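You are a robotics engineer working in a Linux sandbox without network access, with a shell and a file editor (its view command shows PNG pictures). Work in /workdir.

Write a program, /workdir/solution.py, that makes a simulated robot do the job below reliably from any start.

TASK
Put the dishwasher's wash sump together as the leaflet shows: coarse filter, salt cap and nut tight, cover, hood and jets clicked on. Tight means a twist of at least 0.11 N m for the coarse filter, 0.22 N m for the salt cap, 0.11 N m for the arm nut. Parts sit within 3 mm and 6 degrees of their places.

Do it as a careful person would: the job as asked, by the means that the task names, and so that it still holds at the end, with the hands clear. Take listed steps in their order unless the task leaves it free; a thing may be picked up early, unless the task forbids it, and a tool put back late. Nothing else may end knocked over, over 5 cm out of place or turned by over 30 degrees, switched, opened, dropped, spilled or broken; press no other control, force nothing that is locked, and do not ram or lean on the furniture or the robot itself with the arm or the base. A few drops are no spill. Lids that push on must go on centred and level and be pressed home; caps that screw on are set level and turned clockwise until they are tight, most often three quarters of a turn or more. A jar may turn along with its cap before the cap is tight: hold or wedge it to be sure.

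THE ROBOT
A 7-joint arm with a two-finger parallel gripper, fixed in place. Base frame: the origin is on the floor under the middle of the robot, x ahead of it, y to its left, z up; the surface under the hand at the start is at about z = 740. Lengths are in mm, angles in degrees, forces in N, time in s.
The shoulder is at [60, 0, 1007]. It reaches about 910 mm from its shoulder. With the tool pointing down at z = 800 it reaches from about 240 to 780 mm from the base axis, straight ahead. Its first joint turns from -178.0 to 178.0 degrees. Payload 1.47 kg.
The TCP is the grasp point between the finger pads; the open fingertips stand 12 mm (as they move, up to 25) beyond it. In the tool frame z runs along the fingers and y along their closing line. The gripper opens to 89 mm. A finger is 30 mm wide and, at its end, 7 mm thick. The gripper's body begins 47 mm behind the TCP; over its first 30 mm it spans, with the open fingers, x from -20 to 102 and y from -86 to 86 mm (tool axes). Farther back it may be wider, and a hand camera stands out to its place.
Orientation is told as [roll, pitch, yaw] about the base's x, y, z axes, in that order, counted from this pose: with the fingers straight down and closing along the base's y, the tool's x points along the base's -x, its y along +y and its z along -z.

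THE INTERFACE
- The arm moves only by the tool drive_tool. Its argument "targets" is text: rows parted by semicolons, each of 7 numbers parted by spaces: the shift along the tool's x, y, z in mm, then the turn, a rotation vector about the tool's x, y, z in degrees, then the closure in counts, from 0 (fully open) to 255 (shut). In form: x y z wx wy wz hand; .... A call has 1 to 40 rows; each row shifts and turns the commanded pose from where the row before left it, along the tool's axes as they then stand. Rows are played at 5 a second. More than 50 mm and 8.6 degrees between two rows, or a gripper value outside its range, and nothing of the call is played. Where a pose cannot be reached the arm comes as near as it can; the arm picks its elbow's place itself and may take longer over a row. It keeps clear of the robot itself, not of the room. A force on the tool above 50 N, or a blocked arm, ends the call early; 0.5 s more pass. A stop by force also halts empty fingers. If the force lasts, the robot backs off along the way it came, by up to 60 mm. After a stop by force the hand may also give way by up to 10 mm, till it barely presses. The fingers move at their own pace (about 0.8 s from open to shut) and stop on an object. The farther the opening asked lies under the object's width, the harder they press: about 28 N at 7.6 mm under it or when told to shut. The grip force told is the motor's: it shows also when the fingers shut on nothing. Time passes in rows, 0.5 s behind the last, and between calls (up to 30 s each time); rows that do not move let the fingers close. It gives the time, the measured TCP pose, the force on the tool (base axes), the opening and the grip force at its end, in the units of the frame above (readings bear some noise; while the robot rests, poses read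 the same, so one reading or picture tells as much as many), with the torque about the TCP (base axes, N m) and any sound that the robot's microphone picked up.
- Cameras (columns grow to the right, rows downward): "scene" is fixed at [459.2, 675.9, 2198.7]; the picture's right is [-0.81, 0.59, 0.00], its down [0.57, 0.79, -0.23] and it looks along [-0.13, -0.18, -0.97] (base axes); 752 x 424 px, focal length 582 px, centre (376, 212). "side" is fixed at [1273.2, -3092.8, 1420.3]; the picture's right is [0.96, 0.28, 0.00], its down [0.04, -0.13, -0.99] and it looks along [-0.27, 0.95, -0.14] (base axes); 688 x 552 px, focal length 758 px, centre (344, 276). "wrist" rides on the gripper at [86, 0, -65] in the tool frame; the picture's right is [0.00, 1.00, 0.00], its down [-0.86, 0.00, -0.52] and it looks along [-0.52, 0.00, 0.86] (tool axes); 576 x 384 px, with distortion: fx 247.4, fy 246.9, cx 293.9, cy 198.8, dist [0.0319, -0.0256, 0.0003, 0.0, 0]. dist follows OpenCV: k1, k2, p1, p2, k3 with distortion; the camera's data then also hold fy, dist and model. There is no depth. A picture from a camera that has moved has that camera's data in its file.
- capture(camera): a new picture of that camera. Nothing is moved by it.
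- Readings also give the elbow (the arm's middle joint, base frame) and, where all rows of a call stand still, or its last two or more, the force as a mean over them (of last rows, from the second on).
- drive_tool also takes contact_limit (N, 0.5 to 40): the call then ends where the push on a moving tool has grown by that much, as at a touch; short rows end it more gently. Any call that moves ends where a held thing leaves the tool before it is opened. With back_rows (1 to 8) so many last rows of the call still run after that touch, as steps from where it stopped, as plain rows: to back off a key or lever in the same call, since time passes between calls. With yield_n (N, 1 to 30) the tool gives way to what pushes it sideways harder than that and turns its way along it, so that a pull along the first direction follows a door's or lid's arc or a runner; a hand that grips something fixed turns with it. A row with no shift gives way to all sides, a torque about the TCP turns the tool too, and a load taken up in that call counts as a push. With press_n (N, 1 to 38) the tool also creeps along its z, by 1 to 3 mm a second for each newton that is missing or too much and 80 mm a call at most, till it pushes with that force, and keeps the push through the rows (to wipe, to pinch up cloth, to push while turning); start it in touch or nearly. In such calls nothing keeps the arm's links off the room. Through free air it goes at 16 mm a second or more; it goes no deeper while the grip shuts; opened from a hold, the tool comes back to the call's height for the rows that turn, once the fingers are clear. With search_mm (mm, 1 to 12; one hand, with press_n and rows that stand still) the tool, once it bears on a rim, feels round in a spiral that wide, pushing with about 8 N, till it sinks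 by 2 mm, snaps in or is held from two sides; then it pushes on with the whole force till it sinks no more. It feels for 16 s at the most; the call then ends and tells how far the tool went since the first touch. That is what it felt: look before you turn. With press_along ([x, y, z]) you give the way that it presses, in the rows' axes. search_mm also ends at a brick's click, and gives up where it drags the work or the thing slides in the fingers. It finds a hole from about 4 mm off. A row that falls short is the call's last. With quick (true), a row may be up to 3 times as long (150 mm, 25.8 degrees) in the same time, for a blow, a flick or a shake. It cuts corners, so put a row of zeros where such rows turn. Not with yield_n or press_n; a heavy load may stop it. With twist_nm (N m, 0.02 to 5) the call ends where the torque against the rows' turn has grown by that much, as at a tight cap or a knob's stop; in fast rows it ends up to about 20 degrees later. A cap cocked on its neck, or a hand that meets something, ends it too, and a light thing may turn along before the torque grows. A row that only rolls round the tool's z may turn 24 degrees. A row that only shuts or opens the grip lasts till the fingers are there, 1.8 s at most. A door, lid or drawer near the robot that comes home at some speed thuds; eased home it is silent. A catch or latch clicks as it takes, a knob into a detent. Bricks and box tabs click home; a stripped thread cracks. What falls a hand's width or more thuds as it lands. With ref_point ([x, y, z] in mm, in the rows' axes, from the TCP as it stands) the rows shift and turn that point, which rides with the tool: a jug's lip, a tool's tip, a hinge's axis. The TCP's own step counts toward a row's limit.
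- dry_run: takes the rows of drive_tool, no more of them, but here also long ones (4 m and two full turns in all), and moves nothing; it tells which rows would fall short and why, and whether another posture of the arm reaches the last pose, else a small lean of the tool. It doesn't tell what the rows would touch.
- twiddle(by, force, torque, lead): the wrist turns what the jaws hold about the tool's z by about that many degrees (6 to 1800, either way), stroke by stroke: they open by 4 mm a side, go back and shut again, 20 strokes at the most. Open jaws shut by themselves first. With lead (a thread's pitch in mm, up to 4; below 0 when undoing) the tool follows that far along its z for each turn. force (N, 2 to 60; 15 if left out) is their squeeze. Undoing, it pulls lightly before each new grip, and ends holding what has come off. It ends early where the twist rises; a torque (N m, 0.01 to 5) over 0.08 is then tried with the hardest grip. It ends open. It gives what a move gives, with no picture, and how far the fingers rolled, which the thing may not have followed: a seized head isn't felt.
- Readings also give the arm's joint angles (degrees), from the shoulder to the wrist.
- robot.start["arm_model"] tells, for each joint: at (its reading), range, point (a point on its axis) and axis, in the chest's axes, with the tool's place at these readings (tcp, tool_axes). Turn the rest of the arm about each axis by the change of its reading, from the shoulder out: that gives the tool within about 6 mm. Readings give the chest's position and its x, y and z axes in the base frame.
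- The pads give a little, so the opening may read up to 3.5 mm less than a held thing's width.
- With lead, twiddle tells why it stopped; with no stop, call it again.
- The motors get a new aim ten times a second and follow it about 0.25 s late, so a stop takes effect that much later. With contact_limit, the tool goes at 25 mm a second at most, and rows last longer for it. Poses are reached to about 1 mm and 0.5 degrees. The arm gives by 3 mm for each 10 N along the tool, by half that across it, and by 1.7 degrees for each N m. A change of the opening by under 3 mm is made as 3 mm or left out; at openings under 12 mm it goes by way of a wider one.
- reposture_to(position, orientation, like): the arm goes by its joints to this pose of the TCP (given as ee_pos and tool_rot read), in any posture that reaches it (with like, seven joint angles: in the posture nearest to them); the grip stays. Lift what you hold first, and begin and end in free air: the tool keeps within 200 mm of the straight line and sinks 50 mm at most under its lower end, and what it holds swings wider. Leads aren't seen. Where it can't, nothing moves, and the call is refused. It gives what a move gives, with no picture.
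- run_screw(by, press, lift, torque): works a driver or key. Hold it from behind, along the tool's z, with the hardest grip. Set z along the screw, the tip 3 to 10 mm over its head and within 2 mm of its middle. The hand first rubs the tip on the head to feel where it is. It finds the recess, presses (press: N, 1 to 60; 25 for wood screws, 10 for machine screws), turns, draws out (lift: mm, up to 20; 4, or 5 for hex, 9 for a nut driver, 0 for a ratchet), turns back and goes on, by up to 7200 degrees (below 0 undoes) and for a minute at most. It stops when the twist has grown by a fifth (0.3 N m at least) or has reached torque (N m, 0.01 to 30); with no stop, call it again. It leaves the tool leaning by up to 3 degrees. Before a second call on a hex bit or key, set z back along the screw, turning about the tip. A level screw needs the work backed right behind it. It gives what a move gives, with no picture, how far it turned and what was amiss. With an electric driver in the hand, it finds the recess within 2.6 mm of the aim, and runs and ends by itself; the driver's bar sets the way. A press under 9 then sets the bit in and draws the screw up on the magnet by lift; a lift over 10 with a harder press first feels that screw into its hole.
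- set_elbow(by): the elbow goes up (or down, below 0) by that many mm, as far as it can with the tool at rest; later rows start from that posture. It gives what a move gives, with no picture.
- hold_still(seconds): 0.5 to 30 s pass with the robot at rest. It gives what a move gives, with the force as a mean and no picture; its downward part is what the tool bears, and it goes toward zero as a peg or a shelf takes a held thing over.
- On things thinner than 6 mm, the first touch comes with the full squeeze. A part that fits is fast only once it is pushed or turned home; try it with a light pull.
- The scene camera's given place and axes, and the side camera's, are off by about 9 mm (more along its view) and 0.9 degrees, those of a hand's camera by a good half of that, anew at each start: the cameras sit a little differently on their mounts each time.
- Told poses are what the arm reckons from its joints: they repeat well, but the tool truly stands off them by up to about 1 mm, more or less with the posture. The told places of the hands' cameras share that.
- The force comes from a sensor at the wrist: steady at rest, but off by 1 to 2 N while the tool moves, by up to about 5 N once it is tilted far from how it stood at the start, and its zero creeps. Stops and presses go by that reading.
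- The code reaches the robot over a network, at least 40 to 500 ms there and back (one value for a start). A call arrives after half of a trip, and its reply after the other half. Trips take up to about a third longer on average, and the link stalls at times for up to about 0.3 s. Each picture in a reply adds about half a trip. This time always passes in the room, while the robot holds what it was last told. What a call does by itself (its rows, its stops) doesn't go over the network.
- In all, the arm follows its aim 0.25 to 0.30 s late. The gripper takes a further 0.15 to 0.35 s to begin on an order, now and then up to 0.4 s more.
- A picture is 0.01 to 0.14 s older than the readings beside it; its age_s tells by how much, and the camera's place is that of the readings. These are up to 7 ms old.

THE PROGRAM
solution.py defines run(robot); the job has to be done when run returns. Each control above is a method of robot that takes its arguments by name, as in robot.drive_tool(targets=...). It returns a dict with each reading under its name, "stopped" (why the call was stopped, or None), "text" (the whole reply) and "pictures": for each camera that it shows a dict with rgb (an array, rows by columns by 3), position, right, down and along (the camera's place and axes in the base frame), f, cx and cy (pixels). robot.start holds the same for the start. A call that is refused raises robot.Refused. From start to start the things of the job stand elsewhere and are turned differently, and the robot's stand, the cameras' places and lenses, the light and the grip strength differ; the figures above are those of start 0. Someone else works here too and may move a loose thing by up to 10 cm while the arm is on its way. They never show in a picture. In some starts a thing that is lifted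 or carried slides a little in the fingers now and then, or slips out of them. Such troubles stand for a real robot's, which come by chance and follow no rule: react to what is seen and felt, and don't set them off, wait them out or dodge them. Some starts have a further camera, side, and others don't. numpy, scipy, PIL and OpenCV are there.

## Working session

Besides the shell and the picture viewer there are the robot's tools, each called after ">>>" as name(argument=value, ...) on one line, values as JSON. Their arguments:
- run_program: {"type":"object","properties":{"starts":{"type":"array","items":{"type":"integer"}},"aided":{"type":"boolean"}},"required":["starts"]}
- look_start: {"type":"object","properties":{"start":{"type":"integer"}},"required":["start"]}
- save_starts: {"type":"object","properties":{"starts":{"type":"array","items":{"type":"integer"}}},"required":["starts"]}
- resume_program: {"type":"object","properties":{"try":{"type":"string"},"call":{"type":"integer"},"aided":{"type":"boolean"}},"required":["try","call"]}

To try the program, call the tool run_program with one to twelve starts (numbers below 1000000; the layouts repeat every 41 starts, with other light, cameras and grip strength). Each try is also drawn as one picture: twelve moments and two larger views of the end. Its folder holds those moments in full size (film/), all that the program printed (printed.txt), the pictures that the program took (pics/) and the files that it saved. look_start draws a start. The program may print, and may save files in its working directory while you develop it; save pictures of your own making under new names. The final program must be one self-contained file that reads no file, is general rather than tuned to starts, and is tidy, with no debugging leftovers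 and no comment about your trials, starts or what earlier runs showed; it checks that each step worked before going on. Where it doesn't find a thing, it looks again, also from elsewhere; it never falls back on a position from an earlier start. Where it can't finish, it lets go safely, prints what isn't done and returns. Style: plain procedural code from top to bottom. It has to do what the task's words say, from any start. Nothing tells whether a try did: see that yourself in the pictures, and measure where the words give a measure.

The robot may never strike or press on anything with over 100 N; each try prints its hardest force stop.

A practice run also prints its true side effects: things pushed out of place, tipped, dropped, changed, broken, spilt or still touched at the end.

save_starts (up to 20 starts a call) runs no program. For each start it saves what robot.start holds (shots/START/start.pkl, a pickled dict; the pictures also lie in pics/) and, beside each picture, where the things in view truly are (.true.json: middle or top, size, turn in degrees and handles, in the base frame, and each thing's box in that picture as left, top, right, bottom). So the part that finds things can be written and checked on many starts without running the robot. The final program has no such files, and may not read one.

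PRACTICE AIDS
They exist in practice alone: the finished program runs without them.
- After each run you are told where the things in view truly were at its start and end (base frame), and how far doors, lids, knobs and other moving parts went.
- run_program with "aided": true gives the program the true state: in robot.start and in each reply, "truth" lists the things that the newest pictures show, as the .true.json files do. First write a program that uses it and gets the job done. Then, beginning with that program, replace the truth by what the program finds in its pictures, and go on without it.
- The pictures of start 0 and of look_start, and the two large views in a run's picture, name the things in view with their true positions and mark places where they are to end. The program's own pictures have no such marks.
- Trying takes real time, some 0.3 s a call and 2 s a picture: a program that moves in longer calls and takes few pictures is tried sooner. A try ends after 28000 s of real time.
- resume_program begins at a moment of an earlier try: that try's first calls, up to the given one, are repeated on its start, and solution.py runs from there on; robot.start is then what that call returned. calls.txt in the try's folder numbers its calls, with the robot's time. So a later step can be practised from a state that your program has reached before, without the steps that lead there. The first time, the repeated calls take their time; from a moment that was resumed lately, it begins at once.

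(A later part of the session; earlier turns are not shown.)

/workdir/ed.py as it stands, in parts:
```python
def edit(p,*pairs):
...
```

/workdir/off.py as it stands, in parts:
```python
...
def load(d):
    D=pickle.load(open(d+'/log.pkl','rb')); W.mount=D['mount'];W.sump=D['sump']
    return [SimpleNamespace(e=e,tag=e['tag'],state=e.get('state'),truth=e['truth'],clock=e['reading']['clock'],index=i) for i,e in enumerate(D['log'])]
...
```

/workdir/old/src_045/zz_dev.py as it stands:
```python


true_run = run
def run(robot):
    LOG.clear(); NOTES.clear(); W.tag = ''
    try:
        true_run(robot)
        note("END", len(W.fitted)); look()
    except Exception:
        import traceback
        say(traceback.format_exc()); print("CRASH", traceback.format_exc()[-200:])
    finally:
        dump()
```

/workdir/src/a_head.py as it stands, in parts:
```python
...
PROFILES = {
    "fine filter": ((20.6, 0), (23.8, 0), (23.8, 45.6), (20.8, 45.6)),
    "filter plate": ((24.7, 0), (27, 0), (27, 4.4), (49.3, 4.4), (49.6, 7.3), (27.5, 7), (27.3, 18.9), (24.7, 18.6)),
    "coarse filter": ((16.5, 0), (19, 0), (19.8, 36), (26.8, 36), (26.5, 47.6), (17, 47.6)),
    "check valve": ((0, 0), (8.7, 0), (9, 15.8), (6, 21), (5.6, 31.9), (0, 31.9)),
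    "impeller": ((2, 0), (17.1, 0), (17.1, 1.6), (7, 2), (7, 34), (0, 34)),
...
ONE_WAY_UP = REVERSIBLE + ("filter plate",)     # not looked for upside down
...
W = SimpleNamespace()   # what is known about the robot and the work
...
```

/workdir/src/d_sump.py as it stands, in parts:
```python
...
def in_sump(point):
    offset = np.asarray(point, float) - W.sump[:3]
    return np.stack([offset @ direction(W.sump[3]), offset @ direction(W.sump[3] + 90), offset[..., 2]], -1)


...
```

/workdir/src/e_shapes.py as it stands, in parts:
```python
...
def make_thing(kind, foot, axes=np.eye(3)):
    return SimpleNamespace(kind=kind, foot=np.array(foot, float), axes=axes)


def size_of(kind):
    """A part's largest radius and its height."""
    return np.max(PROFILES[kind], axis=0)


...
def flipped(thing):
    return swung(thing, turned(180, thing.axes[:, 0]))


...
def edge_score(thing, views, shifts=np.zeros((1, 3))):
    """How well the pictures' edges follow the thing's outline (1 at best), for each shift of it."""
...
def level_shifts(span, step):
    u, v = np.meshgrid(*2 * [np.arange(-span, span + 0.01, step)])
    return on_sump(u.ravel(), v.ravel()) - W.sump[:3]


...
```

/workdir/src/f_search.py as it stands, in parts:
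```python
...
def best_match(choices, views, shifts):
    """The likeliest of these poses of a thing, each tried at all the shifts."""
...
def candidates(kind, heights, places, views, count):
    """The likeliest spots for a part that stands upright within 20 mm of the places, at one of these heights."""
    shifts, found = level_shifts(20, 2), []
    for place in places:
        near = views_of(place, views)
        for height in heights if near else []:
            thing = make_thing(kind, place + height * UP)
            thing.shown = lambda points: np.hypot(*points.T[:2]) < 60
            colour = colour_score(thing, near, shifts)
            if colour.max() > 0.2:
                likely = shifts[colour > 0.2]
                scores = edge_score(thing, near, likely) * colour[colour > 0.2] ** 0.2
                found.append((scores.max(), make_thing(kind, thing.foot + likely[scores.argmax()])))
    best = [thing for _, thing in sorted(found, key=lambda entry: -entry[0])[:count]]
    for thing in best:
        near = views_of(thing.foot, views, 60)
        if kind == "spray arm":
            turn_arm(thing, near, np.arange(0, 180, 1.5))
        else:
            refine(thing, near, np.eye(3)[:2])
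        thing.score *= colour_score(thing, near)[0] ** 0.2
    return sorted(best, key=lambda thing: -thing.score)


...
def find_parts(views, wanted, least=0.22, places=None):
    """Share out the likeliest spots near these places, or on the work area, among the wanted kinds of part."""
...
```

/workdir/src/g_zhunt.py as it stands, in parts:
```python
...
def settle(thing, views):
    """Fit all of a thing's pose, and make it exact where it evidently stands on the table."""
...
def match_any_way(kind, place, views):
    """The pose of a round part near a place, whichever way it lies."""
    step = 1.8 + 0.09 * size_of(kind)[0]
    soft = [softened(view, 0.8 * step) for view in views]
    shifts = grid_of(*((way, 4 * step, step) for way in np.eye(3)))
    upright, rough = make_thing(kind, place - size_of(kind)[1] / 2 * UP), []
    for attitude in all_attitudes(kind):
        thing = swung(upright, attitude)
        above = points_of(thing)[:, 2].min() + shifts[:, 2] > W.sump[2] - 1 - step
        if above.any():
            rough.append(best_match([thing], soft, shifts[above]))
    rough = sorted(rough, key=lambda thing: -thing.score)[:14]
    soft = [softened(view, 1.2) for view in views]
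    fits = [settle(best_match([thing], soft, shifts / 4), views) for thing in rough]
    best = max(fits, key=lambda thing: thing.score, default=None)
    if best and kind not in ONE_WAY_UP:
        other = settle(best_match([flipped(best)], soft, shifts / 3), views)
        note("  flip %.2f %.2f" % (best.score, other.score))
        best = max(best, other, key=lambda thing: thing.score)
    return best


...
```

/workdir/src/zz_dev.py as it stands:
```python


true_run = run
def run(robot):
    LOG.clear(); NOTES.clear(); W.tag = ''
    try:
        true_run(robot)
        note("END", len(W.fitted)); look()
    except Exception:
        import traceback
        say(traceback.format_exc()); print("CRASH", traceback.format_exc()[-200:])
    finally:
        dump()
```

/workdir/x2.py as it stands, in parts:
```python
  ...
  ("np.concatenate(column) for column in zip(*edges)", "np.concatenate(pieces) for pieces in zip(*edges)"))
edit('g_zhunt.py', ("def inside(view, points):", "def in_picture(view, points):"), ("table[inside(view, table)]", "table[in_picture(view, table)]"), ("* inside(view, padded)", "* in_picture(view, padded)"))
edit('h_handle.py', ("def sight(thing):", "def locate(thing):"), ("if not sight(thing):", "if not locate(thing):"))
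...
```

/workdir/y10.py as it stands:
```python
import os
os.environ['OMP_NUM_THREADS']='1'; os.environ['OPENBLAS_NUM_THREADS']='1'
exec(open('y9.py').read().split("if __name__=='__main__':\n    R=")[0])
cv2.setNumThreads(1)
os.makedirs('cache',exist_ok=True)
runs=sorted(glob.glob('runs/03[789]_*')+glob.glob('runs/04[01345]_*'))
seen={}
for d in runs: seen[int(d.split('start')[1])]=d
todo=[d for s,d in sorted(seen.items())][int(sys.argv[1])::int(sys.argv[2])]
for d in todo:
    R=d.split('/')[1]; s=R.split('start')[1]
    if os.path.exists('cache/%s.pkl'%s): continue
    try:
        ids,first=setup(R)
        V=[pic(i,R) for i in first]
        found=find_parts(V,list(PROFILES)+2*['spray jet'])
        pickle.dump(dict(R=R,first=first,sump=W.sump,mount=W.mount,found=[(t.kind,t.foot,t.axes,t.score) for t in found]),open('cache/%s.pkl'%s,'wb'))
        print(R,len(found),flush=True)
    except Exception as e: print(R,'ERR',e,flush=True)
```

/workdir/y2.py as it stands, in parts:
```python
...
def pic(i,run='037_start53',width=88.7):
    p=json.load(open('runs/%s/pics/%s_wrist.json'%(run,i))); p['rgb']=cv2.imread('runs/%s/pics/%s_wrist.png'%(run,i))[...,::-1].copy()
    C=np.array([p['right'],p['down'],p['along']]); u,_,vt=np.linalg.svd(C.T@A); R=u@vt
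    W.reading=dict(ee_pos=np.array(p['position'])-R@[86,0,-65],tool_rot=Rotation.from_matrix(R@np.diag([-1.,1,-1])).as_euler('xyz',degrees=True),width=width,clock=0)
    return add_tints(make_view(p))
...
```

```bash
cd /workdir; cat src/h_handle.py; cat src/z_run.py
```

```text
# ---------------------------------------------------------------- choosing a grasp

def is_upright(thing):
    return tilt_of(thing) < (55 if thing.kind in SEALS else 7)


def on_rails(thing):
    if thing.kind not in RINGS or not W.rails:
        return False
    return np.linalg.norm(rail_points(W.rails, (-11, 0, 11)) - thing.foot, axis=1).min() < 15


def grasp_position(thing, axes):
    """Where the TCP has to be to grip an upright part with the tool at these axes."""
    width, tips, _ = GRIPS[thing.kind]
    point, slant = thing.foot, axes[2, 0]
    inset = min(8.0, 40 * abs(slant))
    if thing.kind in SEALS:
        normal, inset = thing.axes[:, 2], 6.0
        point = point + (size_of(thing.kind)[0] - 2) * unit(axes[:, 1] - (axes[:, 1] @ normal) * normal) + axes[:, 1]
    height = max(point[2] + tips - 2.5 * on_rails(thing), W.sump[2] + 0.5) + (15 - inset) * abs(slant)
    return np.array([*point[:2], height]) + np.sign(slant) * inset * axes[:, 0] - tip_length(width) * axes[:, 2]


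def make_grasp(cost, thing, heading, lean, position, width, play, ready=False):
    """A way to grip a part across that width, with that much play; a ready one lets the part be fitted."""
    return SimpleNamespace(cost=cost, thing=thing, heading=heading, lean=lean, position=position,
                           width=width, gap=width + play, ready=ready)


def in_tool(thing, position, axes):
    return make_thing(thing.kind, (thing.foot - position) @ axes, axes.T @ thing.axes)


def upright_lean(held):
    """The lean at which a held part is upright."""
    middle_lean = np.mean(LEAN_RANGE)
    return middle_lean + wrap(np.degrees(np.arctan2(held.axes[0, 2], -held.axes[2, 2])) - middle_lean)


def tilt_at(held, lean):
    return np.degrees(np.arccos(np.clip(tool_axes(0, lean)[2] @ held.axes[:, 2], -1, 1)))


def righting_angle(kind):
    """A part that is let go at a smaller tilt falls back on its foot."""
    return min(32.0, 0.75 * np.degrees(np.arctan2(2 * PROFILES[kind][1][0], size_of(kind)[1])))


def standing_leans(held, tilt_before):
    """Leans at which to put a held part down, as (cost, lean): upright or else on its side, with little to fall."""
    on_side, choices = NO_HEADWAY if tilt_before < 125 else 12, []
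    for lean in set(np.clip(upright_lean(held) + np.arange(-224, 225, 7.0), *LEAN_RANGE)):
        axes, tilt = tool_axes(0, lean), tilt_at(held, lean)
        fall = max(0.0, hand_depth(axes, GRIPS[held.kind][0]) - part_depth(held, axes))
        cost = tilt / 4 if tilt < righting_angle(held.kind) else on_side + abs(tilt - 90) / 3
        choices.append((cost + fall + abs(lean) / 100, lean))
    return sorted(choices)


def upright_grasps(thing, easy):
    """Ways to grip a part that stands upright."""
    headings, leans, play = bearing(thing.foot) + np.arange(-150, 151, 10.0), (0, 10, -10, 20, -20, 30, 38, 45), 11
    swing, weight = wrap(heading_and_lean(W.axes)[0] - bearing(W.position)), 1 / 120
    if thing.kind == "spray arm":
        headings = azimuth(thing.axes[:, 0]) + np.array([0, 180])
    if thing.kind in SEALS:
        leans, play, swing, weight = (SEAL_LEAN, -SEAL_LEAN, 20, -20, 50), 8.5, SEALS[thing.kind], 1 / 25
    grasps = []
    for lean, heading in product(leans[:1] if easy else leans, headings):
        cost = weight * abs(wrap(heading - bearing(thing.foot)) - swing) + abs(lean - leans[0]) / 20
        if lean != leans[0]:
            cost += 20 if thing.kind in SEALS else 6
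        grasps.append(make_grasp(cost, thing, heading, lean, grasp_position(thing, tool_axes(heading, lean)),
                                 GRIPS[thing.kind][0], play, ready=lean == leans[0] and tilt_of(thing) < 2))
    return grasps


def righting_grasps(thing):
    """Ways to grip a part that has tipped over, such that a change of the lean stands it up or helps to."""
    width, _, height = GRIPS[thing.kind]
    if thing.kind == "impeller":
        width = 2 * size_of(thing.kind)[0]
    headings = azimuth(thing.axes[:, 0 if thing.kind == "spray arm" else 2]) + np.array([0, 180])
    turns, weight = (0, -12, 12), 0.3
    if not (25 < tilt_of(thing) < 155 or thing.kind == "spray arm"):
        turns, weight = np.arange(-75, 91, 15), 0.2 * np.sin(np.radians(tilt_of(thing)))
    own, point, grasps = points_of(thing), thing.foot + height * thing.axes[:, 2], []
    for lean, heading, side, depth in product(np.linspace(*LEAN_RANGE, 15), headings, (-11, -6, 0, 6, 11), (3, 6, 10)):
        axes, offset = tool_axes(heading, lean), np.array([side, 0, tip_length(width) - depth])
        position = point - axes @ offset
        if (position[2] - hand_depth(axes, width) > W.sump[2] + 1
                and all(clearance(own, position + rise * UP, axes, [width + play]) > 0
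                        for rise, play in ((0, 5), (0, 13), (10, 13), (20, 13)))):
            cost = standing_leans(in_tool(thing, position, axes), tilt_of(thing))[0][0]
            cost += abs(side) / 6 + (10 - depth) / 3
            grasps += [make_grasp(cost + weight * abs(turn), thing, heading + turn, lean,
                                  point - tool_axes(heading + turn, lean) @ offset, width, 15) for turn in turns]
    return grasps


def other_grasps(thing):
    """Ways to grip a part across any of its widths, only to take it to where there is more room."""
    own, grasps = points_of(thing), []
    for heading, lean in product(bearing(thing.foot) + np.arange(-150, 151, 15.0), (0, -20, 20, 40, 55)):
        axes = tool_axes(heading, lean)
        x, y, z = (own @ axes).T
        for depth, side in product((9, 14, 20, 26, 32), (0, -9, 9)):
            between = z < z.min() + depth
            width, centre = np.ptp(y[between]), (y[between].min() + y[between].max()) / 2
            touched = between & (abs(y - centre) > width / 2 - 1.5)
            position = axes @ [x[touched].mean() + side, centre, z.min() + depth - tip_length(width)]
            if (width < min(70, np.ptp(y[z < z.min() + depth - 3]) + 2)
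                    and position[2] - hand_depth(axes, width) > W.sump[2] + 1):
                cost = NO_HEADWAY + abs(lean) / 20 + abs(side) / 6 + width / 4 + 0.3 * abs(np.ptp(z) - depth)
                grasps.append(make_grasp(cost, thing, heading, lean, position, width, 10))
    return grasps


def plan_grasp(thing, extra=(), easy=False):
    """The best way to grip a part, or None where there is no room.

    An easy grasp is straight from above, or stands a tipped part up."""
    points = np.concatenate([obstacles(but=thing), *extra])
    points = points[np.linalg.norm(points[:, :2] - thing.foot[:2], axis=1) < 400]
    grasps = [] if easy or (thing.kind in SEALS and is_upright(thing)) else other_grasps(thing)
    if is_upright(thing):
        grasps += upright_grasps(thing, easy)
    elif thing.kind not in SEALS:
        grasps += righting_grasps(thing) + (righting_grasps(flipped(thing)) if thing.kind in REVERSIBLE else [])
    best_value, best = -np.inf, None
    for grasp in sorted(grasps, key=lambda grasp: grasp.cost):
        if 13 - grasp.cost < best_value or (easy and grasp.cost > NO_HEADWAY):
            break
        room = pose_margin(points, grasp.position, tool_axes(grasp.heading, grasp.lean), (grasp.width, grasp.gap))
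        failures = sum(np.linalg.norm(grasp.position - place) < 15 and abs(wrap(grasp.heading - way)) < 35
                       for place, way in W.blocked)
        value = min(room, 9) + 2 * min(room, 2) - grasp.cost - 8 * failures
        if room > (-2.6 if on_rails(thing) else 0.5) and value > best_value:
            best_value, best = value, grasp
    return best


# ---------------------------------------------------------------- picking up and setting down

def locate(thing):
    """Look at an upright part from where the hand is, and set its place right; False if it is not there."""
    view = add_tints(look(), W.table)
    shifts = level_shifts(18, 0.75)
    thing.foot = thing.foot + shifts[edge_score(thing, [view], shifts).argmax()]
    if thing.kind == "spray arm":
        turn_arm(thing, [view], np.arange(-9, 9.1, 1.0))
    else:
        refine(thing, [view], np.eye(3)[:2])
    note("sight", thing.kind, round(thing.score, 2), miss(thing))
    return thing.score > 0.3


def lower(height, limit=3.0, step=1.5):
    """Go gently till the TCP is at that height or something is touched; True at a touch."""
    position, axes = W.position, W.axes
    stopped = move([*position[:2], height], step=step, contact_limit=limit)
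    if stopped and "blocked" in stopped:
        raise Mishap("the arm was stopped: " + stopped)
    if stopped:
        W.position, W.axes = np.array([*position[:2], W.position[2]]), axes
    return bool(stopped)


def pick_up(loose):
    """Grip a loose part where it lies, and lift it off; True if it can be fitted from that grip."""
    if abs(W.reading["joint angles"][2]) > 35:
        withdraw()
    grasp = plan_grasp(loose)
    if grasp is None:
        W.loose = [other for other in W.loose if other is not loose]
        raise Mishap("there is no room to grip the " + loose.kind)
    thing, heading, lean, position = grasp.thing, grasp.heading, grasp.lean, grasp.position
    kind, upright = thing.kind, is_upright(thing)
    depth = hand_depth(tool_axes(heading, lean), grasp.width)
    touch = points_of(thing)[:, 2].max() + depth
    note("pick", kind, in_sump(thing.foot).round(), "tilt %.0f" % tilt_of(thing), "heading", round(wrap(heading - W.sump[3])), "lean", round(lean), "cost %.0f width %.0f" % (grasp.cost, grasp.width))
    hover = max(position[2] + 25, touch + 10, W.sump[2] + CARRY_HEIGHT + 3 + depth)
    W.blocked.append((position, heading))
    travel([*position[:2], hover], heading, lean, grasp.gap)
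    if upright:
        offset = position - thing.foot
        if not locate(thing):
            W.loose = [other for other in W.loose if other is not loose]
            raise Mishap("the %s is not where it was" % kind)
        if kind == "spray arm":
            heading += wrap(2 * (azimuth(thing.axes[:, 0]) - heading)) / 2
        position = thing.foot + offset
    move([*position[:2], hover], heading, lean)
    correct_pose(0.9)
    W.loose = [other for other in W.loose if other is not loose]
    if not lower(touch + 4, 4, 5):
        lower(position[2], 4, 2.5)
    if W.position[2] > position[2] + (4.2 if kind in RINGS or not upright else 3.2):
        raise Mishap("the fingers met something at the " + kind)
    W.grip_width = set_opening(0)
    least, most = (grasp.width, grasp.width) if grasp.ready else (4, grasp.gap - 5)
    if not least - 2.5 < W.grip_width < most + 2.5:
        note("width", W.grip_width)
        set_opening(max(grasp.gap, W.grip_width + 6))
        raise Mishap("the fingers missed the " + kind)
    W.held, W.picked_tilt = squared_up(in_tool(thing, measured_pose()[0], W.axes)), tilt_of(thing)
    if lower(W.position[2] + 8, 12, 4):
        let_go(20)
        raise Mishap("the %s does not come free" % kind)
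    W.blocked.pop()
    return grasp.ready


def squared_up(held):
    """A gripped part as the pads leave it: centred between them and square to them."""
    axis = held.axes[:, 2]
    endwise = abs(axis[1]) > 0.75
    if held.kind != "spray arm":
        held = pointed(held, axis * ([0, 1, 0] if endwise else [1, 0, 1]))
    if not endwise:
        held.foot[1] = 2 - size_of(held.kind)[0] if held.kind in SEALS else 0
    return held


def check_grip():
    """Look at the held part, and note where it has slid to in the fingers; returns the view."""
    view = add_tints(look(), W.table)
    expected = carried(view.tcp, view.tool)
    x, y, z = view.tool.T
    if expected.kind in SEALS:
        pitches = [swung(expected, turned(pitch, y)) for pitch in (0, -8, 8)]
        seen = best_match(pitches, [view], grid_of((x, 10, 0.75), (z, 10, 0.75)))
        moved = refine(seen, [view], [x, z], np.eye(3)[:2]).score > 0.4
    else:
        shifts = grid_of((x, 7, 0.5), (z, 7, 0.5))
        scores = edge_score(expected, [view], shifts) - 0.035 * np.linalg.norm(shifts, axis=1)
        seen = make_thing(expected.kind, expected.foot + shifts[scores.argmax()], expected.axes)
        seen.score = edge_score(seen, [view])[0]
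        moved = seen.score > edge_score(expected, [view])[0] + 0.15
    note("in hand", "%.2f -> %.2f" % (edge_score(expected, [view])[0], seen.score), moved, ((seen.foot - expected.foot) @ view.tool).round(1), "tilt %.0f" % tilt_of(seen), W.reading["width"], miss(expected), miss(seen))
    if moved:
        W.held = in_tool(seen, view.tcp, view.tool)
    return view


def let_go(rise, gap=None):
    """Open the fingers a little and draw them up off the part."""
    thing, W.held = carried(), None
    set_opening(gap or W.grip_width + 8)
    go(path_from(W.position, *heading_and_lean(W.axes), W.position + rise * UP, *heading_and_lean(W.axes), 12))
    return thing


def tcp_for(foot, axes):
    """Where the TCP has to be for the held part's foot to be there."""
    return foot - axes @ W.held.foot


def free_spot(lean, extra):
    """A pose that puts the held part on the table where it is easy to take again, or None."""
    kind, heading, tilt = W.held.kind, heading_and_lean(W.axes)[0], tilt_at(W.held, lean)
    stands = tilt < righting_angle(kind)
    points = np.concatenate([obstacles(), *extra])
    tree = cKDTree(points[:, :2])
    spots = on_sump(*np.mgrid[-160:200:15, -330:300:15].reshape(2, -1))
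    room = tree.query(spots[:, :2])[0] - size_of(kind)[0]
    value = np.minimum(room, 50) - np.linalg.norm(spots - W.position, axis=1) / 25
    if tilt > 5:
        u, v, _ = in_sump(spots).T
        value += np.minimum(np.minimum(u + 213, 346 - v), 130) / 2
    for place, _ in W.blocked:
        value -= 40 * (np.linalg.norm(spots[:, :2] - place[:2], axis=1) < 50)
    value[(reach(spots.T) < 280) | (reach(spots.T) > 660) | (room < 12)] = -np.inf
    trials = 0
    for spot in spots[np.argsort(-value)[:min(80, np.isfinite(value).sum())]]:
        for new_heading in sorted(bearing(spot) + np.arange(-150, 151, 15.0), key=lambda h: abs(wrap(h - heading))):
            axes = tool_axes(new_heading, lean)
            position = spot - (axes @ middle(W.held)) * [1, 1, 0] + depth_under_tcp(axes) * UP
            lying = carried(position, axes)
            outside = points_of(lying)
            if (pose_margin(points, position, axes, [W.grip_width + 11]) > 8
                    and joint_angles(position, axes)[0][0] < NEAR_MAST
                    and tree.query(outside[:, :2])[0].min() > 10 and in_sump(outside)[:, 0].min() > -205):
                trials += not stands
                left = make_thing(kind, spot, turned(new_heading)) if stands else lying
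                if trials > 40 or plan_grasp(left, extra, easy=True):
                    return position, new_heading
                if stands:
                    break
    return None


def set_aside(extra=(), firm=True):
    """Put the held part on a free spot of the table, as nearly upright as the grip allows; returns it as it lies."""
    kind = W.held.kind
    for _, lean in standing_leans(W.held, W.picked_tilt)[:8]:
        spot = free_spot(lean, extra)
        if spot:
            break
    else:
        raise Mishap("there is no free spot for the " + kind)
    position, heading = spot
    sure = firm and W.picked_tilt < 7 and tilt_at(W.held, lean) < 5 and kind not in SEALS
    note("set aside", kind, in_sump(position).round(), "heading", round(wrap(heading - W.sump[3])), "lean %.0f of %.0f" % (lean, upright_lean(W.held)))
    W.blocked.append((position, heading))
    travel(position + CARRY_HEIGHT * UP, heading, lean)
    if not lower(position[2] + 12, 3, 5):
        lower(position[2] - 6)
    thing = let_go(size_of(kind)[1] + 10, W.grip_width + 11)
    if sure or kind == "spray arm":
        thing = make_thing(kind, [*thing.foot[:2], W.sump[2]], turned(azimuth(thing.axes[:, 0])))
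    else:
        thing = inspect(kind, np.array([*middle(thing)[:2], W.sump[2] + size_of(kind)[1] / 2]))
    if thing is None:
        W.tumbled.add(kind)
        raise Mishap("the %s did not stay where it was put" % kind)
    W.blocked.pop()
    W.loose.append(thing)
    return thing


def take(thing):
    """Pick a part up, by way of the table till it is upright in a straight grip."""
    for _ in range(6):
        if pick_up(thing):
            return
        thing = set_aside()
    raise Mishap("the %s does not stand up" % thing.kind)


def fetch(kind):
    """Take a part of this kind into the hand; one that lies tipped over goes first, before it gets in the way."""
    if not any(thing.kind == kind for thing in W.loose):
        look_again(kind)
    take(max((thing for thing in W.loose if thing.kind == kind), key=tilt_of))


# ---------------------------------------------------------------- the job

def get_clear():
    """After a mishap: take up the pose that the arm truly has, and rise off the work."""
    W.position, W.axes = measured_pose()
    drive(6 * [(W.position, W.axes)])
    if W.position[2] < W.sump[2] + 170:
        lower(W.position[2] + 30, 15, 5)


def recover(kind):
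    """Get the hand free and learn where the parts are."""
    get_clear()
    if W.held:
        set_aside(firm=False)
    else:
        withdraw()
        look_again(kind)


def carry_out(fit, kind, *details):
    """Do one step of the leaflet, with further tries after mishaps."""
    W.tag = kind
    for attempt in range(TRIES):
        try:
            if attempt:
                recover(kind)
            W.fitted.append(fit(kind, *details))
            return
        except (Mishap, W.robot.Refused) as mishap:
            note("LOST", mishap)
            if isinstance(mishap, NotFound) or attempt == TRIES - 1:
                raise
            print("Trying again: %s." % mishap)


def finish():
    """Put down what is still in the hand, and leave the hand clear of the work."""
    for attempt in range(3):
        try:
            if attempt:
                get_clear()
            if W.held and attempt == 2:
                lower(W.sump[2] + depth_under_tcp(W.axes), 3, 4)
                let_go(40)
            elif W.held:
                set_aside(firm=False)
            withdraw()
            return
        except (Mishap, W.robot.Refused):
            continue


def run(robot):
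    vars(W).update(robot=robot, reading=robot.start, closure=0, mount=np.zeros(6), sump=None, held=None, heard="",
                   loose=[], fitted=[], tumbled=set(), blocked=[], rails=None, leaflet=LEAFLET_UNSEEN)
    W.position, W.axes = measured_pose()
    try:
        measure_sump(find_sump())
        take_stock()
        for step in STEPS:
            carry_out(*step)
        print("The sump is put together.")
    except (Mishap, robot.Refused) as failure:
        print("Stopped: %s. Not fitted: %s." % (failure, ", ".join(step[1] for step in STEPS[len(W.fitted):])))
    if W.sump is not None:
        finish()
```

```bash
cd /workdir; cat src/i_steps.py; cat y9.py; cat ed.py mk.sh e40.py final.py
```

```text
# ---------------------------------------------------------------- fitting the parts

def hover_over(foot, heading, rim):
    """Carry the held part to just over its place, clear of a rim at that height; returns the view from there."""
    lean = np.clip(upright_lean(W.held), SEAL_LEAN - 12, SEAL_LEAN + 12) if W.held.kind in SEALS else 0.0
    travel(tcp_for(np.array([*foot[:2], W.sump[2] + rim + 14]), tool_axes(heading, lean)), heading, lean)
    return check_grip()


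def foot_height():
    return in_sump(carried().foot)[2]


def line_up(foot, entry):
    """Bring the held part to just over the height where it enters its place, and centre it there."""
    goal = tcp_for(np.array([*foot[:2], W.sump[2] + entry + 3]), W.axes)
    move([*goal[:2], W.position[2]])
    lower(goal[2], 3, 3)
    correct_pose(0.35)


def insert(foot, entry, depth):
    """Lower the held part till its foot is at that depth, feeling for the way in if it lands on a rim."""
    line_up(foot, entry)
    lower(W.position[2] - foot_height() + depth - 2.5)
    note("inserted to", round(foot_height(), 1), "of", depth, force())
    if foot_height() > depth + 2:
        drive(3 * [(W.position, W.axes)], press_n=9, search_mm=3)
        note("SEARCH", W.reading["stopped"], W.reading["ee_pos"], force())
        W.position, W.axes = measured_pose()
        lower(W.position[2] - foot_height() + depth - 2.5)
        note("inserted to", round(foot_height(), 1), "of", depth, force())
    if foot_height() > depth + 2:
        raise Mishap("the %s does not go in" % W.held.kind)


def push(lowest, limit):
    """Press down step by step till something snaps; the TCP stays over that height and under that force."""
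    start, base = W.position, force()[2]
    inward = -direction(bearing(start))
    for depth in np.arange(1.5, 27, 1.5):
        drive([(start - depth * UP + 0.2 * depth * inward, W.axes)] * 2)
        say("%.1f:%.0f" % (W.reading["ee_pos"][2] - lowest, force()[2]), end=" ")
        if "snap" in W.heard or force()[2] - base > limit or W.reading["ee_pos"][2] < lowest or W.reading["stopped"]:
            break
    move([*start[:2], W.reading["ee_pos"][2]], step=3)
    return "snap" in W.heard


def press_home(thing):
    """Click a part on with the shut fingertips."""
    top = thing.foot[2] + size_of(thing.kind)[1] + tip_length(0)
    move([*thing.foot[:2], max(top + 14, W.position[2])])
    set_opening(0)
    lower(top - 2)
    snapped = push(top - 2, 33)
    move(W.position + 20 * UP)
    return snapped


def twist():
    return W.reading["torque"][2]


def screw(foot, first, last, pitch, torque):
    """Turn the held part clockwise in strokes between two headings till it takes that torque."""
    kind, total, snug = W.held.kind, 0.0, False
    lowest = foot[2] + GRIPS[kind][1] + tip_length(GRIPS[kind][0])
    height, base = W.position[2], twist()
    for _ in range(30):
        position = W.position
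        if snug:
            for turn in np.arange(1.5, min(first - last, 60), 1.5):
                drive([(position, tool_axes(first - turn))] * 2)
                say("%.2f" % (twist() - base), end=" ")
                if twist() - base > torque:
                    print("The %s is tight: %.2f N m after %d degrees." % (kind, twist() - base, total + turn))
                    return
            snug = False
        else:
            far = height - lowest > pitch * (first - last + 250) / 360
            turns = np.linspace(0, first - last, int((first - last) / (20 if far else 8)) + 2)
            snug = bool(drive([(position - (0.8 + pitch * (40 if far else turn) / 360) * UP, tool_axes(first - turn))
                               for turn in turns], twist_nm=0.6 * torque))
            turn = wrap(first - bearing(foot)) - wrap(heading_and_lean(W.axes)[0] - bearing(foot))
        total += turn
        say("|%d F%.0f,%.0f T%.2f" % (total, np.hypot(*force()[:2]), force()[2], twist() - base), end=" ")
        height = max(lowest, height - pitch * turn / 360)
        held, W.held = W.held, None
        set_opening(GRIPS[kind][0] + 8)
        heading = first - turn
        move([*foot[:2], height], heading, 0)
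        back = np.linspace(heading, first, int(turn / 22) + 2)[1:]
        drive([(W.position, tool_axes(angle)) for angle in (*back, first)])
        base = twist()
        if abs(set_opening(0) - GRIPS[kind][0]) > 3:
            set_opening(GRIPS[kind][0] + 8)
            raise Mishap("the %s came off its thread" % kind)
        W.held = held
    raise Mishap("the %s does not get tight" % kind)


def shows_in_place(thing, views, shown_from):
    """Whether the part shows in its place, rather than higher or not at all."""
    seen = make_thing(thing.kind, thing.foot, thing.axes)
    seen.shown = lambda points: points[:, 2] > shown_from
    shifts = grid_of((np.eye(3)[0], 0.7, 0.7), (np.eye(3)[1], 0.7, 0.7), (UP, 12, 0.5)) + 9 * UP
    scores = edge_score(seen, views, shifts)
    low = shifts[:, 2] < 2.6
    note("SITS", thing.kind, "score %.2f against %.2f" % (scores[low].max(), scores[~low].max()), miss(thing))
    return scores[low].max() > max(0.2, scores[~low].max())


def confirm(thing, shown_from=-1.0):
    """Make sure that a part sits in its place, if need be by looks from other sides."""
    views = [look()]
    if not (shows_in_place(thing, views, shown_from)
            or shows_in_place(thing, views + look_round(middle(thing)), shown_from)):
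        W.tumbled.add(thing.kind)
        raise Mishap("the %s does not sit in its place" % thing.kind)


def seat(kind, boss, height):
    return make_thing(kind, on_sump(*BOSSES[boss][:2], height), turned(W.sump[3] + 90))


def back_off(thing, gap=None):
    """Let go of the fitted part and rise till it is in full view."""
    let_go(size_of(thing.kind)[1] - GRIPS[thing.kind][1] + 22, gap)


def drop_in(kind, boss, height, heading, rim, entry, shown_from):
    """Fit a part that only has to be lowered into its place."""
    thing = seat(kind, boss, height)
    fetch(kind)
    if kind == "spray arm":
        heading = 90 if W.held.axes[0, 0] > 0 else -90
    hover_over(thing.foot, W.sump[3] + heading, rim)
    insert(thing.foot, entry, height)
    back_off(thing)
    if kind == "bearing ring":
        move(W.position + 15 * UP)
    confirm(thing, shown_from)
    return thing


def click_on(kind, boss, height, heading):
    """Fit a part that is pushed on till it snaps."""
    thing = seat(kind, boss, height)
    fetch(kind)
    hover_over(thing.foot, W.sump[3] + heading, 46)
    W.heard = ""
    insert(thing.foot, BOSSES[boss][2], height + 1.5)
    snapped = "snap" in W.heard or push(W.position[2] - 3.5, 27)
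    back_off(thing)
    if not (snapped or press_home(thing)):
        raise Mishap("the %s does not click on" % kind)
    confirm(thing)
    return thing


def screw_on(kind, boss, height, first, last, rim, start, pitch, torque):
    """Fit a part that is set on its thread and turned tight."""
    thing = seat(kind, boss, height)
    fetch(kind)
    hover_over(thing.foot, W.sump[3] + first, rim)
    insert(thing.foot, rim, start)
    screw(thing.foot, W.sump[3] + first, W.sump[3] + last, pitch, torque)
    back_off(thing)
    confirm(thing, 30 if kind == "coarse filter" else -1)
    return thing


def seal_lies(thing):
    """Look whether all of a seal that shows is down on its seat."""
    view = add_tints(look(), W.table)
    _, warmth, green = COLOURS[thing.kind]
    rubber = (view.tints[..., 2] / green > 0.45) & (view.tints[..., 1] * warmth > 0)
    radius = size_of(thing.kind)[0] - 2
    scale = view.focal[0] / np.linalg.norm(camera(view)[1] - thing.foot)
    around, seated = np.zeros((2, *rubber.shape), np.uint8)
    outside = np.concatenate([circle(radius + 14, z, 24)[0] for z in (-8, 28)])
    cv2.fillConvexPoly(around, cv2.convexHull(np.round(project(view, thing.foot + outside)).astype(np.int32)), 1)
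    ring = np.round(project(view, thing.foot + circle(radius, 1.8, 48)[0])).astype(np.int32)
    cv2.polylines(seated, [ring], True, 1, int(9 * scale))
    down, astray = (rubber & (seated > 0)).sum() / scale ** 2, (rubber & (around > seated)).sum() / scale ** 2
    note("SEAL down %.0f astray %.0f" % (down, astray), miss(thing))
    return down > 250 and astray < 0.08 * down


def centre_seal(thing, boss):
    """Bring the held seal down over its boss, till the picture shows it centred with a finger on the rim."""
    rim = BOSSES[boss][2]
    line_up(thing.foot, rim + 6)
    lower(W.position[2] - 14, 3)
    low = W.position[2] + 0.7
    for _ in range(6):
        move([*W.position[:2], low + 5], step=5)
        move([*W.position[:2], low], step=2.5)
        error = (find_rim(boss, check_grip()) - carried().foot) * [1, 1, 0]
        note("seal off by", error.round(2))
        if np.linalg.norm(error) < 0.35:
            return
        move([*W.position[:2], low + 3], step=3)
        move(W.position + 0.8 * error)


def comb(thing, boss):
    """Wipe a seal that hangs on the rim outward with a finger on either side, and push it down."""
    gap = 2 * PROFILES[thing.kind][0][0] + 2
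    rim = W.sump[2] + BOSSES[boss][2] + tip_length(gap - 10)
    set_opening(gap - 10)
    correct_pose(0.4)
    lower(rim + 10, 3, 4)
    lower(rim - 2, 3)
    note("comb at", W.position[2] - rim)
    set_opening(gap)
    lower(thing.foot[2] + 3.6 + tip_length(gap), 6)
    note("comb", W.position[2] - thing.foot[2] - 3.6 - tip_length(gap))
    move([*thing.foot[:2], rim + 30], step=12)


def seal_is_on(thing, boss, helping):
    """Look from two sides whether a seal lies on its seat, helping it down if it does not."""
    for heading in (-65, -120, -45) if boss == "salt" else (-125, 140):
        travel([*thing.foot[:2], W.sump[2] + BOSSES[boss][2] + 54], W.sump[3] + heading, 0, 60)
        if seal_lies(thing):
            return True
        if helping:
            comb(thing, boss)
            if seal_lies(thing):
                return True
    return False


def lay_seal(kind, boss, height):
    """Let a soft seal fall round its boss."""
    thing = seat(kind, boss, height)
    fallen = [other for other in W.loose if other.kind == kind and np.linalg.norm(other.foot[:2] - thing.foot[:2]) < 4]
    if fallen and seal_is_on(thing, boss, True):
        W.loose = [other for other in W.loose if other.kind != kind]
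        return thing
    fetch(kind)
    hover_over(thing.foot, W.sump[3] + SEALS[kind], 46)
    centre_seal(thing, boss)
    let_go(25, 11)
    if not seal_is_on(thing, boss, True):
        raise Mishap("the %s does not lie on its seat" % kind)
    return thing


def nozzles_shown(arm, view):
    """How many of the spray arm's nozzles show as dark dots."""
    centres = arm.foot + np.array(NOZZLES)[:, None] * arm.axes[:, 0] + 16 * arm.axes[:, 2]
    pixels = project(view, centres[:, None] + np.r_[circle(0.7, 0, 4)[0], circle(3.4, 0, 10)[0]])
    tone = sample(view.tone, pixels).mean(2)
    depth = tone[:, 4:].min(1) - tone[:, :4].mean(1)
    return np.clip(depth / 3, 0, 1) @ sample(view.clear, pixels).min(1)


def measure_arm(arm, view):
    """See how far the spray arm has turned on its tower."""
    choices = [make_thing(arm.kind, arm.foot, turned(angle) @ arm.axes) for angle in np.arange(-30, 30.1, 0.5)]
    best = max(choices, key=lambda choice: edge_score(choice, [view])[0] + 0.3 * nozzles_shown(choice, view))
    arm.axes = refine(best, [view], [], [UP]).axes
    note("arm yaw", round(azimuth(arm.axes[:, 0]) - W.sump[3], 1), round(best.score, 2), round(nozzles_shown(best, view), 1), miss(arm))


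def fit_arm(kind, *details):
    """Put the spray arm on, after moving the nut and the jets that it would keep the hand from."""
    blades = [points_of(seat(kind, "tower", 88))]
    for thing in [thing for thing in W.loose if thing.kind in ("arm nut", "spray jet")]:
        if not is_upright(thing) or plan_grasp(thing, blades, easy=True) is None:
            pick_up(thing)
            set_aside(blades)
    arm = drop_in(kind, *details)
    view = look()
    measure_arm(arm, view)
    if peg_evidence(arm, [view]) < 0:
        note("ARM REVERSED")
        arm.axes = arm.axes @ turned(180)
    return arm


def square_arm(arm, peg):
    """Swing the spray arm by the jet in the hand, till it lies along the sump as the leaflet shows."""
    askew = wrap(2 * (azimuth(carried().foot - arm.foot) - W.sump[3] - 90)) / 2
    turns = [turned(angle) for angle in (*np.linspace(0, -askew, int(abs(askew)) + 2), -askew)]
    drive([(arm.foot + turn @ (W.position - arm.foot), turn @ W.axes) for turn in turns], contact_limit=6)
    arm.axes = turned(azimuth(peg * (carried().foot - arm.foot)))
    note("squared", round(askew, 1), round(azimuth(arm.axes[:, 0]) - W.sump[3], 1), force())


def jet_on(arm, peg):
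    return make_thing("spray jet", arm.foot + peg * arm.axes[:, 0] + 16 * UP)


def click_jet(kind, peg):
    """Push a jet on to a peg of the spray arm; one that has not snapped is tried with a light pull."""
    arm = next(thing for thing in W.fitted if thing.kind == "spray arm")
    tip = np.sign(peg) * max(PEGS)      # from over it, the whole blade is in view
    fetch(kind)
    for _ in range(3):
        measure_arm(arm, hover_over(jet_on(arm, tip).foot, azimuth(-peg * arm.axes[:, 0]), 125))
        W.heard = ""
        insert(jet_on(arm, peg).foot, 112, 105)
        if "snap" in W.heard or push(W.position[2] - 12, 20) or lower(W.position[2] + 20, 5):
            square_arm(arm, peg)
            back_off(jet_on(arm, peg))
            return jet_on(arm, peg)
        note("JET AGAIN")
    raise Mishap("a jet does not click on")


STEPS = [
    (drop_in, "fine filter", "bowl", 12, 115, 46, 24, 28),
    (drop_in, "filter plate", "bowl", 39, 115, 58, 44, 4),
    (screw_on, "coarse filter", "bowl", 22, 120, -120, 58, 26.7, 4.8, 0.18),
    (drop_in, "check valve", "valve", 12, -110, 44, 32, 19),
    (drop_in, "impeller", "pump", 12, -120, 44, 34, 21),
    (lay_seal, "pump seal", "pump", 22),
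    (click_on, "valve hood", "valve", 21, -110),
    (click_on, "pump cover", "pump", 26, -125),
    (lay_seal, "salt seal", "salt", 26),
    (screw_on, "salt cap", "salt", 30, -45, -128, 46, 36.8, 3.2, 0.33),
    (drop_in, "bearing ring", "tower", 84, 0, 118, 106, -1),
    (fit_arm, "spray arm", "tower", 88, 90, 118, 106, -1),
    (screw_on, "arm nut", "tower", 107, 130, -130, 118, 113.9, 1.2, 0.18),
    (click_jet, "spray jet", PEGS[0]),
    (click_jet, "spray jet", PEGS[1]),
    (click_jet, "spray jet", PEGS[2]),
]
exec(open('y2.py').read().split("if __name__")[0])
def setup(R):
    ids=sorted(f.split('/')[-1][:-10] for f in glob.glob('runs/%s/pics/*_wrist.png'%R))
    ids.sort(key=int)
    W.mount=np.zeros(6)
    for k in range(1,6):
        s=detect_sump(pic(ids[k],R))
        if s[0]>0.45: break
    W.sump=s[1]
    V=[pic(i,R) for i in ids[k+1:k+7]]; align_views(V); calibrate(V,(4,3,2,1.5))
    V+=[pic(i,R) for i in ids[k+7:k+13]]; print(calibrate(V,(3,2,1.5,1.5)),W.sump,W.mount)
    W.loose=[];W.fitted=[];W.blocked=[];W.rails=None;W.held=None
    return ids,ids[k+13:k+20]
if __name__=='__main__':
    R='045_start115'
    ids,first=setup(R); print(first)
    pickle.dump((W.sump,W.mount),open('s115.pkl','wb'))
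    print(in_sump([360,93,748]))
    for S in (first,'625 628 632 636 639 644 647'.split()):
        V=[pic(i,R) for i in S]; print([v.table.round(2).tolist() for v in V])
        u,v=np.mgrid[-200:281:40, -360:341:40].reshape(2, -1)
        for t in candidates('spray jet',(0,),on_sump(u,v)[(abs(u) > 55) | (abs(v) > 90)],V,10): print(in_sump(t.foot).round(),round(t.score,2))
        t=make_thing('spray jet',[360,93,740]); near=views_of(t.foot,V)
        t=best_match([t],near,level_shifts(4,0.5))
        for w in near:
            px=project(w,outline(t,w)[2]); c=sample(w.tints,px).sum(0)
            print(S[V.index(w)] if 0 else '',project(w,t.foot).round(),edge_score(t,[w]).round(2),colour_score(t,[w]).round(2),(c[:3]/(c[3]+1e-3)).round(2),c[3])
        print(colour_score(t,near),edge_score(t,near))
def edit(p,*pairs):
    p='/workdir/src/'+p; s=open(p).read()
    for a,b in pairs:
        if isinstance(a,tuple):
            i=s.index(a[0]); j=s.index(a[1],i) if a[1] else len(s); s=s[:i]+b+s[j:]
        else:
            assert a in s,(p,a); s=s.replace(a,b)
    open(p,'w').write(s)
cd /workdir && cat src/[a-y]_*.py src/dev.py src/z_run.py src/zz_dev.py $1 > solution.py && python -m pyflakes solution.py 2>/dev/null | grep -v "redefinition\|unused"; python -c "import solution"
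STEPS = STEPS[10:]
import glob,re
text=''.join(open(f).read() for f in sorted(glob.glob('/workdir/src/[a-y]_*.py'))+['/workdir/src/z_run.py'])
lines=[l for l in text.split('\n') if not re.match(r'\s*((if .*: )?(note|say)\(|W\.tag = )',l)]
text='\n'.join(lines)
text=re.sub(r'\n+(# -{20,} .*)\n+',r'\n\n\n\1\n\n',text)
open('/workdir/solution.py','w').write(text)
```

```bash
cd /workdir; python - <<'E'
from ed import edit
edit('g_zhunt.py',("""    fits = [settle(best_match([thing], soft, shifts / 4), views) for thing in rough]
""","""    fits = [settle(best_match([thing], soft, shifts / 4), views) for thing in rough]
    if place[2] < W.sump[2] + np.hypot(*size_of(kind)) + 3:
        standing = make_thing(kind, [*place[:2], W.sump[2]])
        fits += [settle(best_match([thing], views, level_shifts(10, 0.5)), views)
                 for thing in (standing, flipped(standing))[:1 if kind in ONE_WAY_UP else 2]]
"""))
E
grep -n "def flipped" -A8 src/*.py; grep -n "def level_shifts" -A6 src/*.py; cat y2.py | head -30; cat c0.log | tail -n 3; ls cache | wc -l
```

```text
src/e_shapes.py:39:def flipped(thing):
src/e_shapes.py-40-    return swung(thing, turned(180, thing.axes[:, 0]))
src/e_shapes.py-41-
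src/e_shapes.py-42-
src/e_shapes.py-43-def circle(radius, height, count, x=0.0):
src/e_shapes.py-44-    """Points on a level circle, and their tangents."""
src/e_shapes.py-45-    angles = np.linspace(0, 2 * np.pi, count, endpoint=False)
src/e_shapes.py-46-    outward = np.column_stack([np.cos(angles), np.sin(angles), 0 * angles])
src/e_shapes.py-47-    return radius * outward + [x, 0, height], np.cross(UP, outward)
src/e_shapes.py:144:def level_shifts(span, step):
src/e_shapes.py-145-    u, v = np.meshgrid(*2 * [np.arange(-span, span + 0.01, step)])
src/e_shapes.py-146-    return on_sump(u.ravel(), v.ravel()) - W.sump[:3]
src/e_shapes.py-147-
src/e_shapes.py-148-
src/e_shapes.py-149-def refine(thing, views, shifts, turns=(), spans=(2.5, 1.5, 1.5)):
src/e_shapes.py-150-    """Fit the thing's pose to the pictures' edges, along and about the given directions only."""
exec(open('off.py').read())
L=load('runs/038_start53'); restore(L[25])
A=np.array([[0,1,0],[-0.856,0,-0.518],[-0.518,0,0.856]])
def pic(i,run='037_start53',width=88.7):
    p=json.load(open('runs/%s/pics/%s_wrist.json'%(run,i))); p['rgb']=cv2.imread('runs/%s/pics/%s_wrist.png'%(run,i))[...,::-1].copy()
    C=np.array([p['right'],p['down'],p['along']]); u,_,vt=np.linalg.svd(C.T@A); R=u@vt
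    W.reading=dict(ee_pos=np.array(p['position'])-R@[86,0,-65],tool_rot=Rotation.from_matrix(R@np.diag([-1.,1,-1])).as_euler('xyz',degrees=True),width=width,clock=0)
    return add_tints(make_view(p))
def show(): 
    for t in W.loose: print('  ',t.kind,in_sump(t.foot).round(1),round(t.score,2))
if __name__=='__main__':
  W.loose=[];W.fitted=[]
  V=[pic(i) for i in '049 052 054 057 059 063 065'.split()]
  W.first_views=V; W.leaflet=find_leaflet(V); print(W.leaflet)
  W.loose=find_parts(V,list(PROFILES)+2*['spray jet']); show(); W.rest=find_rest(); print(in_sump(W.rest[[1,-2]]))
  V=[pic(i) for i in '284 286 288 290 292 295 298'.split()]
  for t in W.loose: print(t.kind, still_there(t,V), best_match([t], views_of(middle(t),V), level_shifts(2, 1)).score)
044_start32 16
0.7152777777777778 [384.11823111 327.76877231 739.99646671  45.1303245 ] [-0.0736984  -0.14966681  0.42174389 -5.20726052  2.96072876  4.30903092]
041_start34 16
24
```

```bash
cd /workdir; cat off.py | head -20; sh mk.sh; timeout 500 python y13.py; ls cache | wc -l
```

```text
import glob,pickle,json,sys,time
exec(''.join(open(f).read() for f in sorted(glob.glob('/workdir/src/[a-y]_*.py'))))
exec(open('/workdir/src/dev.py').read())
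from mont import mont
def load(d):
    D=pickle.load(open(d+'/log.pkl','rb')); W.mount=D['mount'];W.sump=D['sump']
    return [SimpleNamespace(e=e,tag=e['tag'],state=e.get('state'),truth=e['truth'],clock=e['reading']['clock'],index=i) for i,e in enumerate(D['log'])]
def full(x):
    e=x.e; W.reading=e['reading']; p=dict(e['picture']); p['rgb']=cv2.imdecode(p['rgb'],1); v=make_view(p)
    v.tag,v.state,v.truth,v.clock,v.index=x.tag,x.state,x.truth,x.clock,x.index
    return add_tints(v,x.state.get('table') if 'look_down' not in x.tag else None)
def restore(x):
    import copy
    for k,y in copy.deepcopy(x.state).items():
        if k not in ('mount','sump'): setattr(W,k,y)
    W.reading=x.e['reading']; W.truth=x.truth
def back(v,px,z):
    axes,place=camera(v); K=np.array([[v.focal[0],0,v.centre[0]],[0,v.focal[1],v.centre[1]],[0,0,1]])
    n=cv2.undistortPoints(np.array([[px]],float),K,v.dist)[0,0]; d=np.r_[n,1]@axes
    return place+d*(W.sump[2]+z-place[2])/d[2]
[ 4.8466396   0.14468645 -0.00874813]
639 643 646 [109.6 164.8   8. ] tilt 0 score 0.55 | up [109.6 164.8   8. ] 0 0.55 | fixed 0.55 [0]   flip 0.55 0.30
666 671 674 [109.9 180.3   8. ] tilt 0 score 0.60 | up [109.9 180.3   8. ] 0 0.60 | fixed 0.60 [0]   flip 0.60 0.32
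692 697 700 [109.3 180.6   8. ] tilt 0 score 0.60 | up [109.3 180.6   8. ] 0 0.60 | fixed 0.60 [0]   flip 0.60 0.32
719 724 727 [109.3 180.5   8. ] tilt 0 score 0.61 | up [109.3 180.5   8. ] 0 0.61 | fixed 0.61 [0]   flip 0.61 0.34
747 752 755 [108.9 181.    8. ] tilt 0 score 0.59 | up [108.9 181.    8. ] 0 0.59 | fixed 0.59 [0]   flip 0.59 0.34
773 776 779 [ 93.9 195.1   8. ] tilt 0 score 0.61 | up [ 93.9 195.1   8. ] 0 0.61 | fixed 0.61 [0]   flip 0.61 0.31
797 800 803 [ 94.8 194.4   8. ] tilt 0 score 0.58 | up [ 94.8 194.4   8. ] 0 0.58 | fixed 0.58 [0]   flip 0.58 0.28
26
```

```bash
cd /workdir; for i in $(seq 1 55); do pgrep -f y10.py >/dev/null || break; sleep 10; done; ls cache | wc -l; grep -h start c0.log c1.log | grep -v " 16$"
```

```text
50
043_start76 15
043_start35 15
```

```bash
cd /workdir; python - <<'E'
from ed import edit
edit('f_search.py',("""            if colour.max() > 0.2:
                likely = shifts[colour > 0.2]
                scores = edge_score(thing, near, likely) * colour[colour > 0.2] ** 0.2
                found.append((scores.max(), make_thing(kind, thing.foot + likely[scores.argmax()])))
""","""            likely = colour > 0.02
            if likely.any():
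                scores = edge_score(thing, near, shifts[likely]) * colour[likely] ** 0.2
                found.append((scores.max(), make_thing(kind, thing.foot + shifts[likely][scores.argmax()])))
"""))
E
cat > y14.py <<'E'
import os
os.environ['OMP_NUM_THREADS']='1'; os.environ['OPENBLAS_NUM_THREADS']='1'
exec(open('y2.py').read().split("if __name__")[0])
cv2.setNumThreads(1)
files=sorted(glob.glob('cache/[0-9]*.pkl'),key=lambda f:-int(f[6:-4]))[int(sys.argv[1])::int(sys.argv[2])]
for f in files:
    D=pickle.load(open(f,'rb')); W.sump,W.mount=D['sump'],D['mount']; W.loose=[];W.fitted=[];W.blocked=[];W.rails=None;W.held=None
    V=[pic(i,D['R']) for i in D['first']]; t0=time.process_time()
    found=find_parts(V,list(PROFILES)+2*['spray jet'])
    diff=[(t.kind,in_sump(t.foot).round().tolist(),round(t.score,2)) for t in found if not any(k==t.kind and np.linalg.norm(p-t.foot)<1.5 for k,p,_,_ in D['found'])]
    gone=[(k,in_sump(p).round().tolist(),round(s,2)) for k,p,_,s in D['found'] if not any(k==t.kind and np.linalg.norm(p-t.foot)<1.5 for t in found)]
    print(D['R'],len(D['found']),len(found),'new',diff,'gone',gone,'min %.2f'%min(t.score for t in found),'%.0fs'%(time.process_time()-t0),flush=True)
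E
for i in $(seq 1 50); do pgrep -f y10.py >/dev/null || break; sleep 10; done; ls cache | wc -l; grep -h start c0.log c1.log | grep -v " 16$"
```

```text
59
043_start76 15
043_start35 15
045_start113 10
045_start115 15
045_start117 15
```

```bash
cd /workdir; (timeout 1500 python y14.py 0 2 > d0.log 2>&1 &); (timeout 1500 python y14.py 1 2 > d1.log 2>&1 &); grep -B1 "045_start113" c0.log c1.log; sleep 240; cat d0.log d1.log
```

```text
c1.log-0.05138888888888889 [386.83305999 519.02982661 740.00012919 -12.07288132] [-0.58257796 -0.97668909  2.83080382 -3.99109002  1.06577079  1.48743695]
c1.log:045_start113 10
045_start120 16 16 new [] gone [] min 0.33 35s
045_start118 16 16 new [] gone [] min 0.45 25s
045_start116 16 16 new [] gone [] min 0.45 34s
045_start114 16 16 new [] gone [] min 0.47 30s
045_start112 16 16 new [] gone [] min 0.52 31s
043_start76 15 15 new [] gone [] min 0.30 29s
039_start69 16 16 new [] gone [] min 0.53 37s
045_start119 16 16 new [] gone [] min 0.48 37s
045_start117 15 15 new [] gone [] min 0.40 30s
045_start115 15 16 new [('spray jet', [-93.0, 133.0, 0.0], 0.39)] gone [] min 0.38 36s
045_start113 10 12 new [('salt cap', [-176.0, -56.0, 0.0], 0.27), ('salt seal', [41.0, -298.0, 0.0], 0.25)] gone [] min 0.22 27s
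039_start94 16 16 new [] gone [] min 0.41 33s
039_start70 16 16 new [] gone [] min 0.37 35s
```

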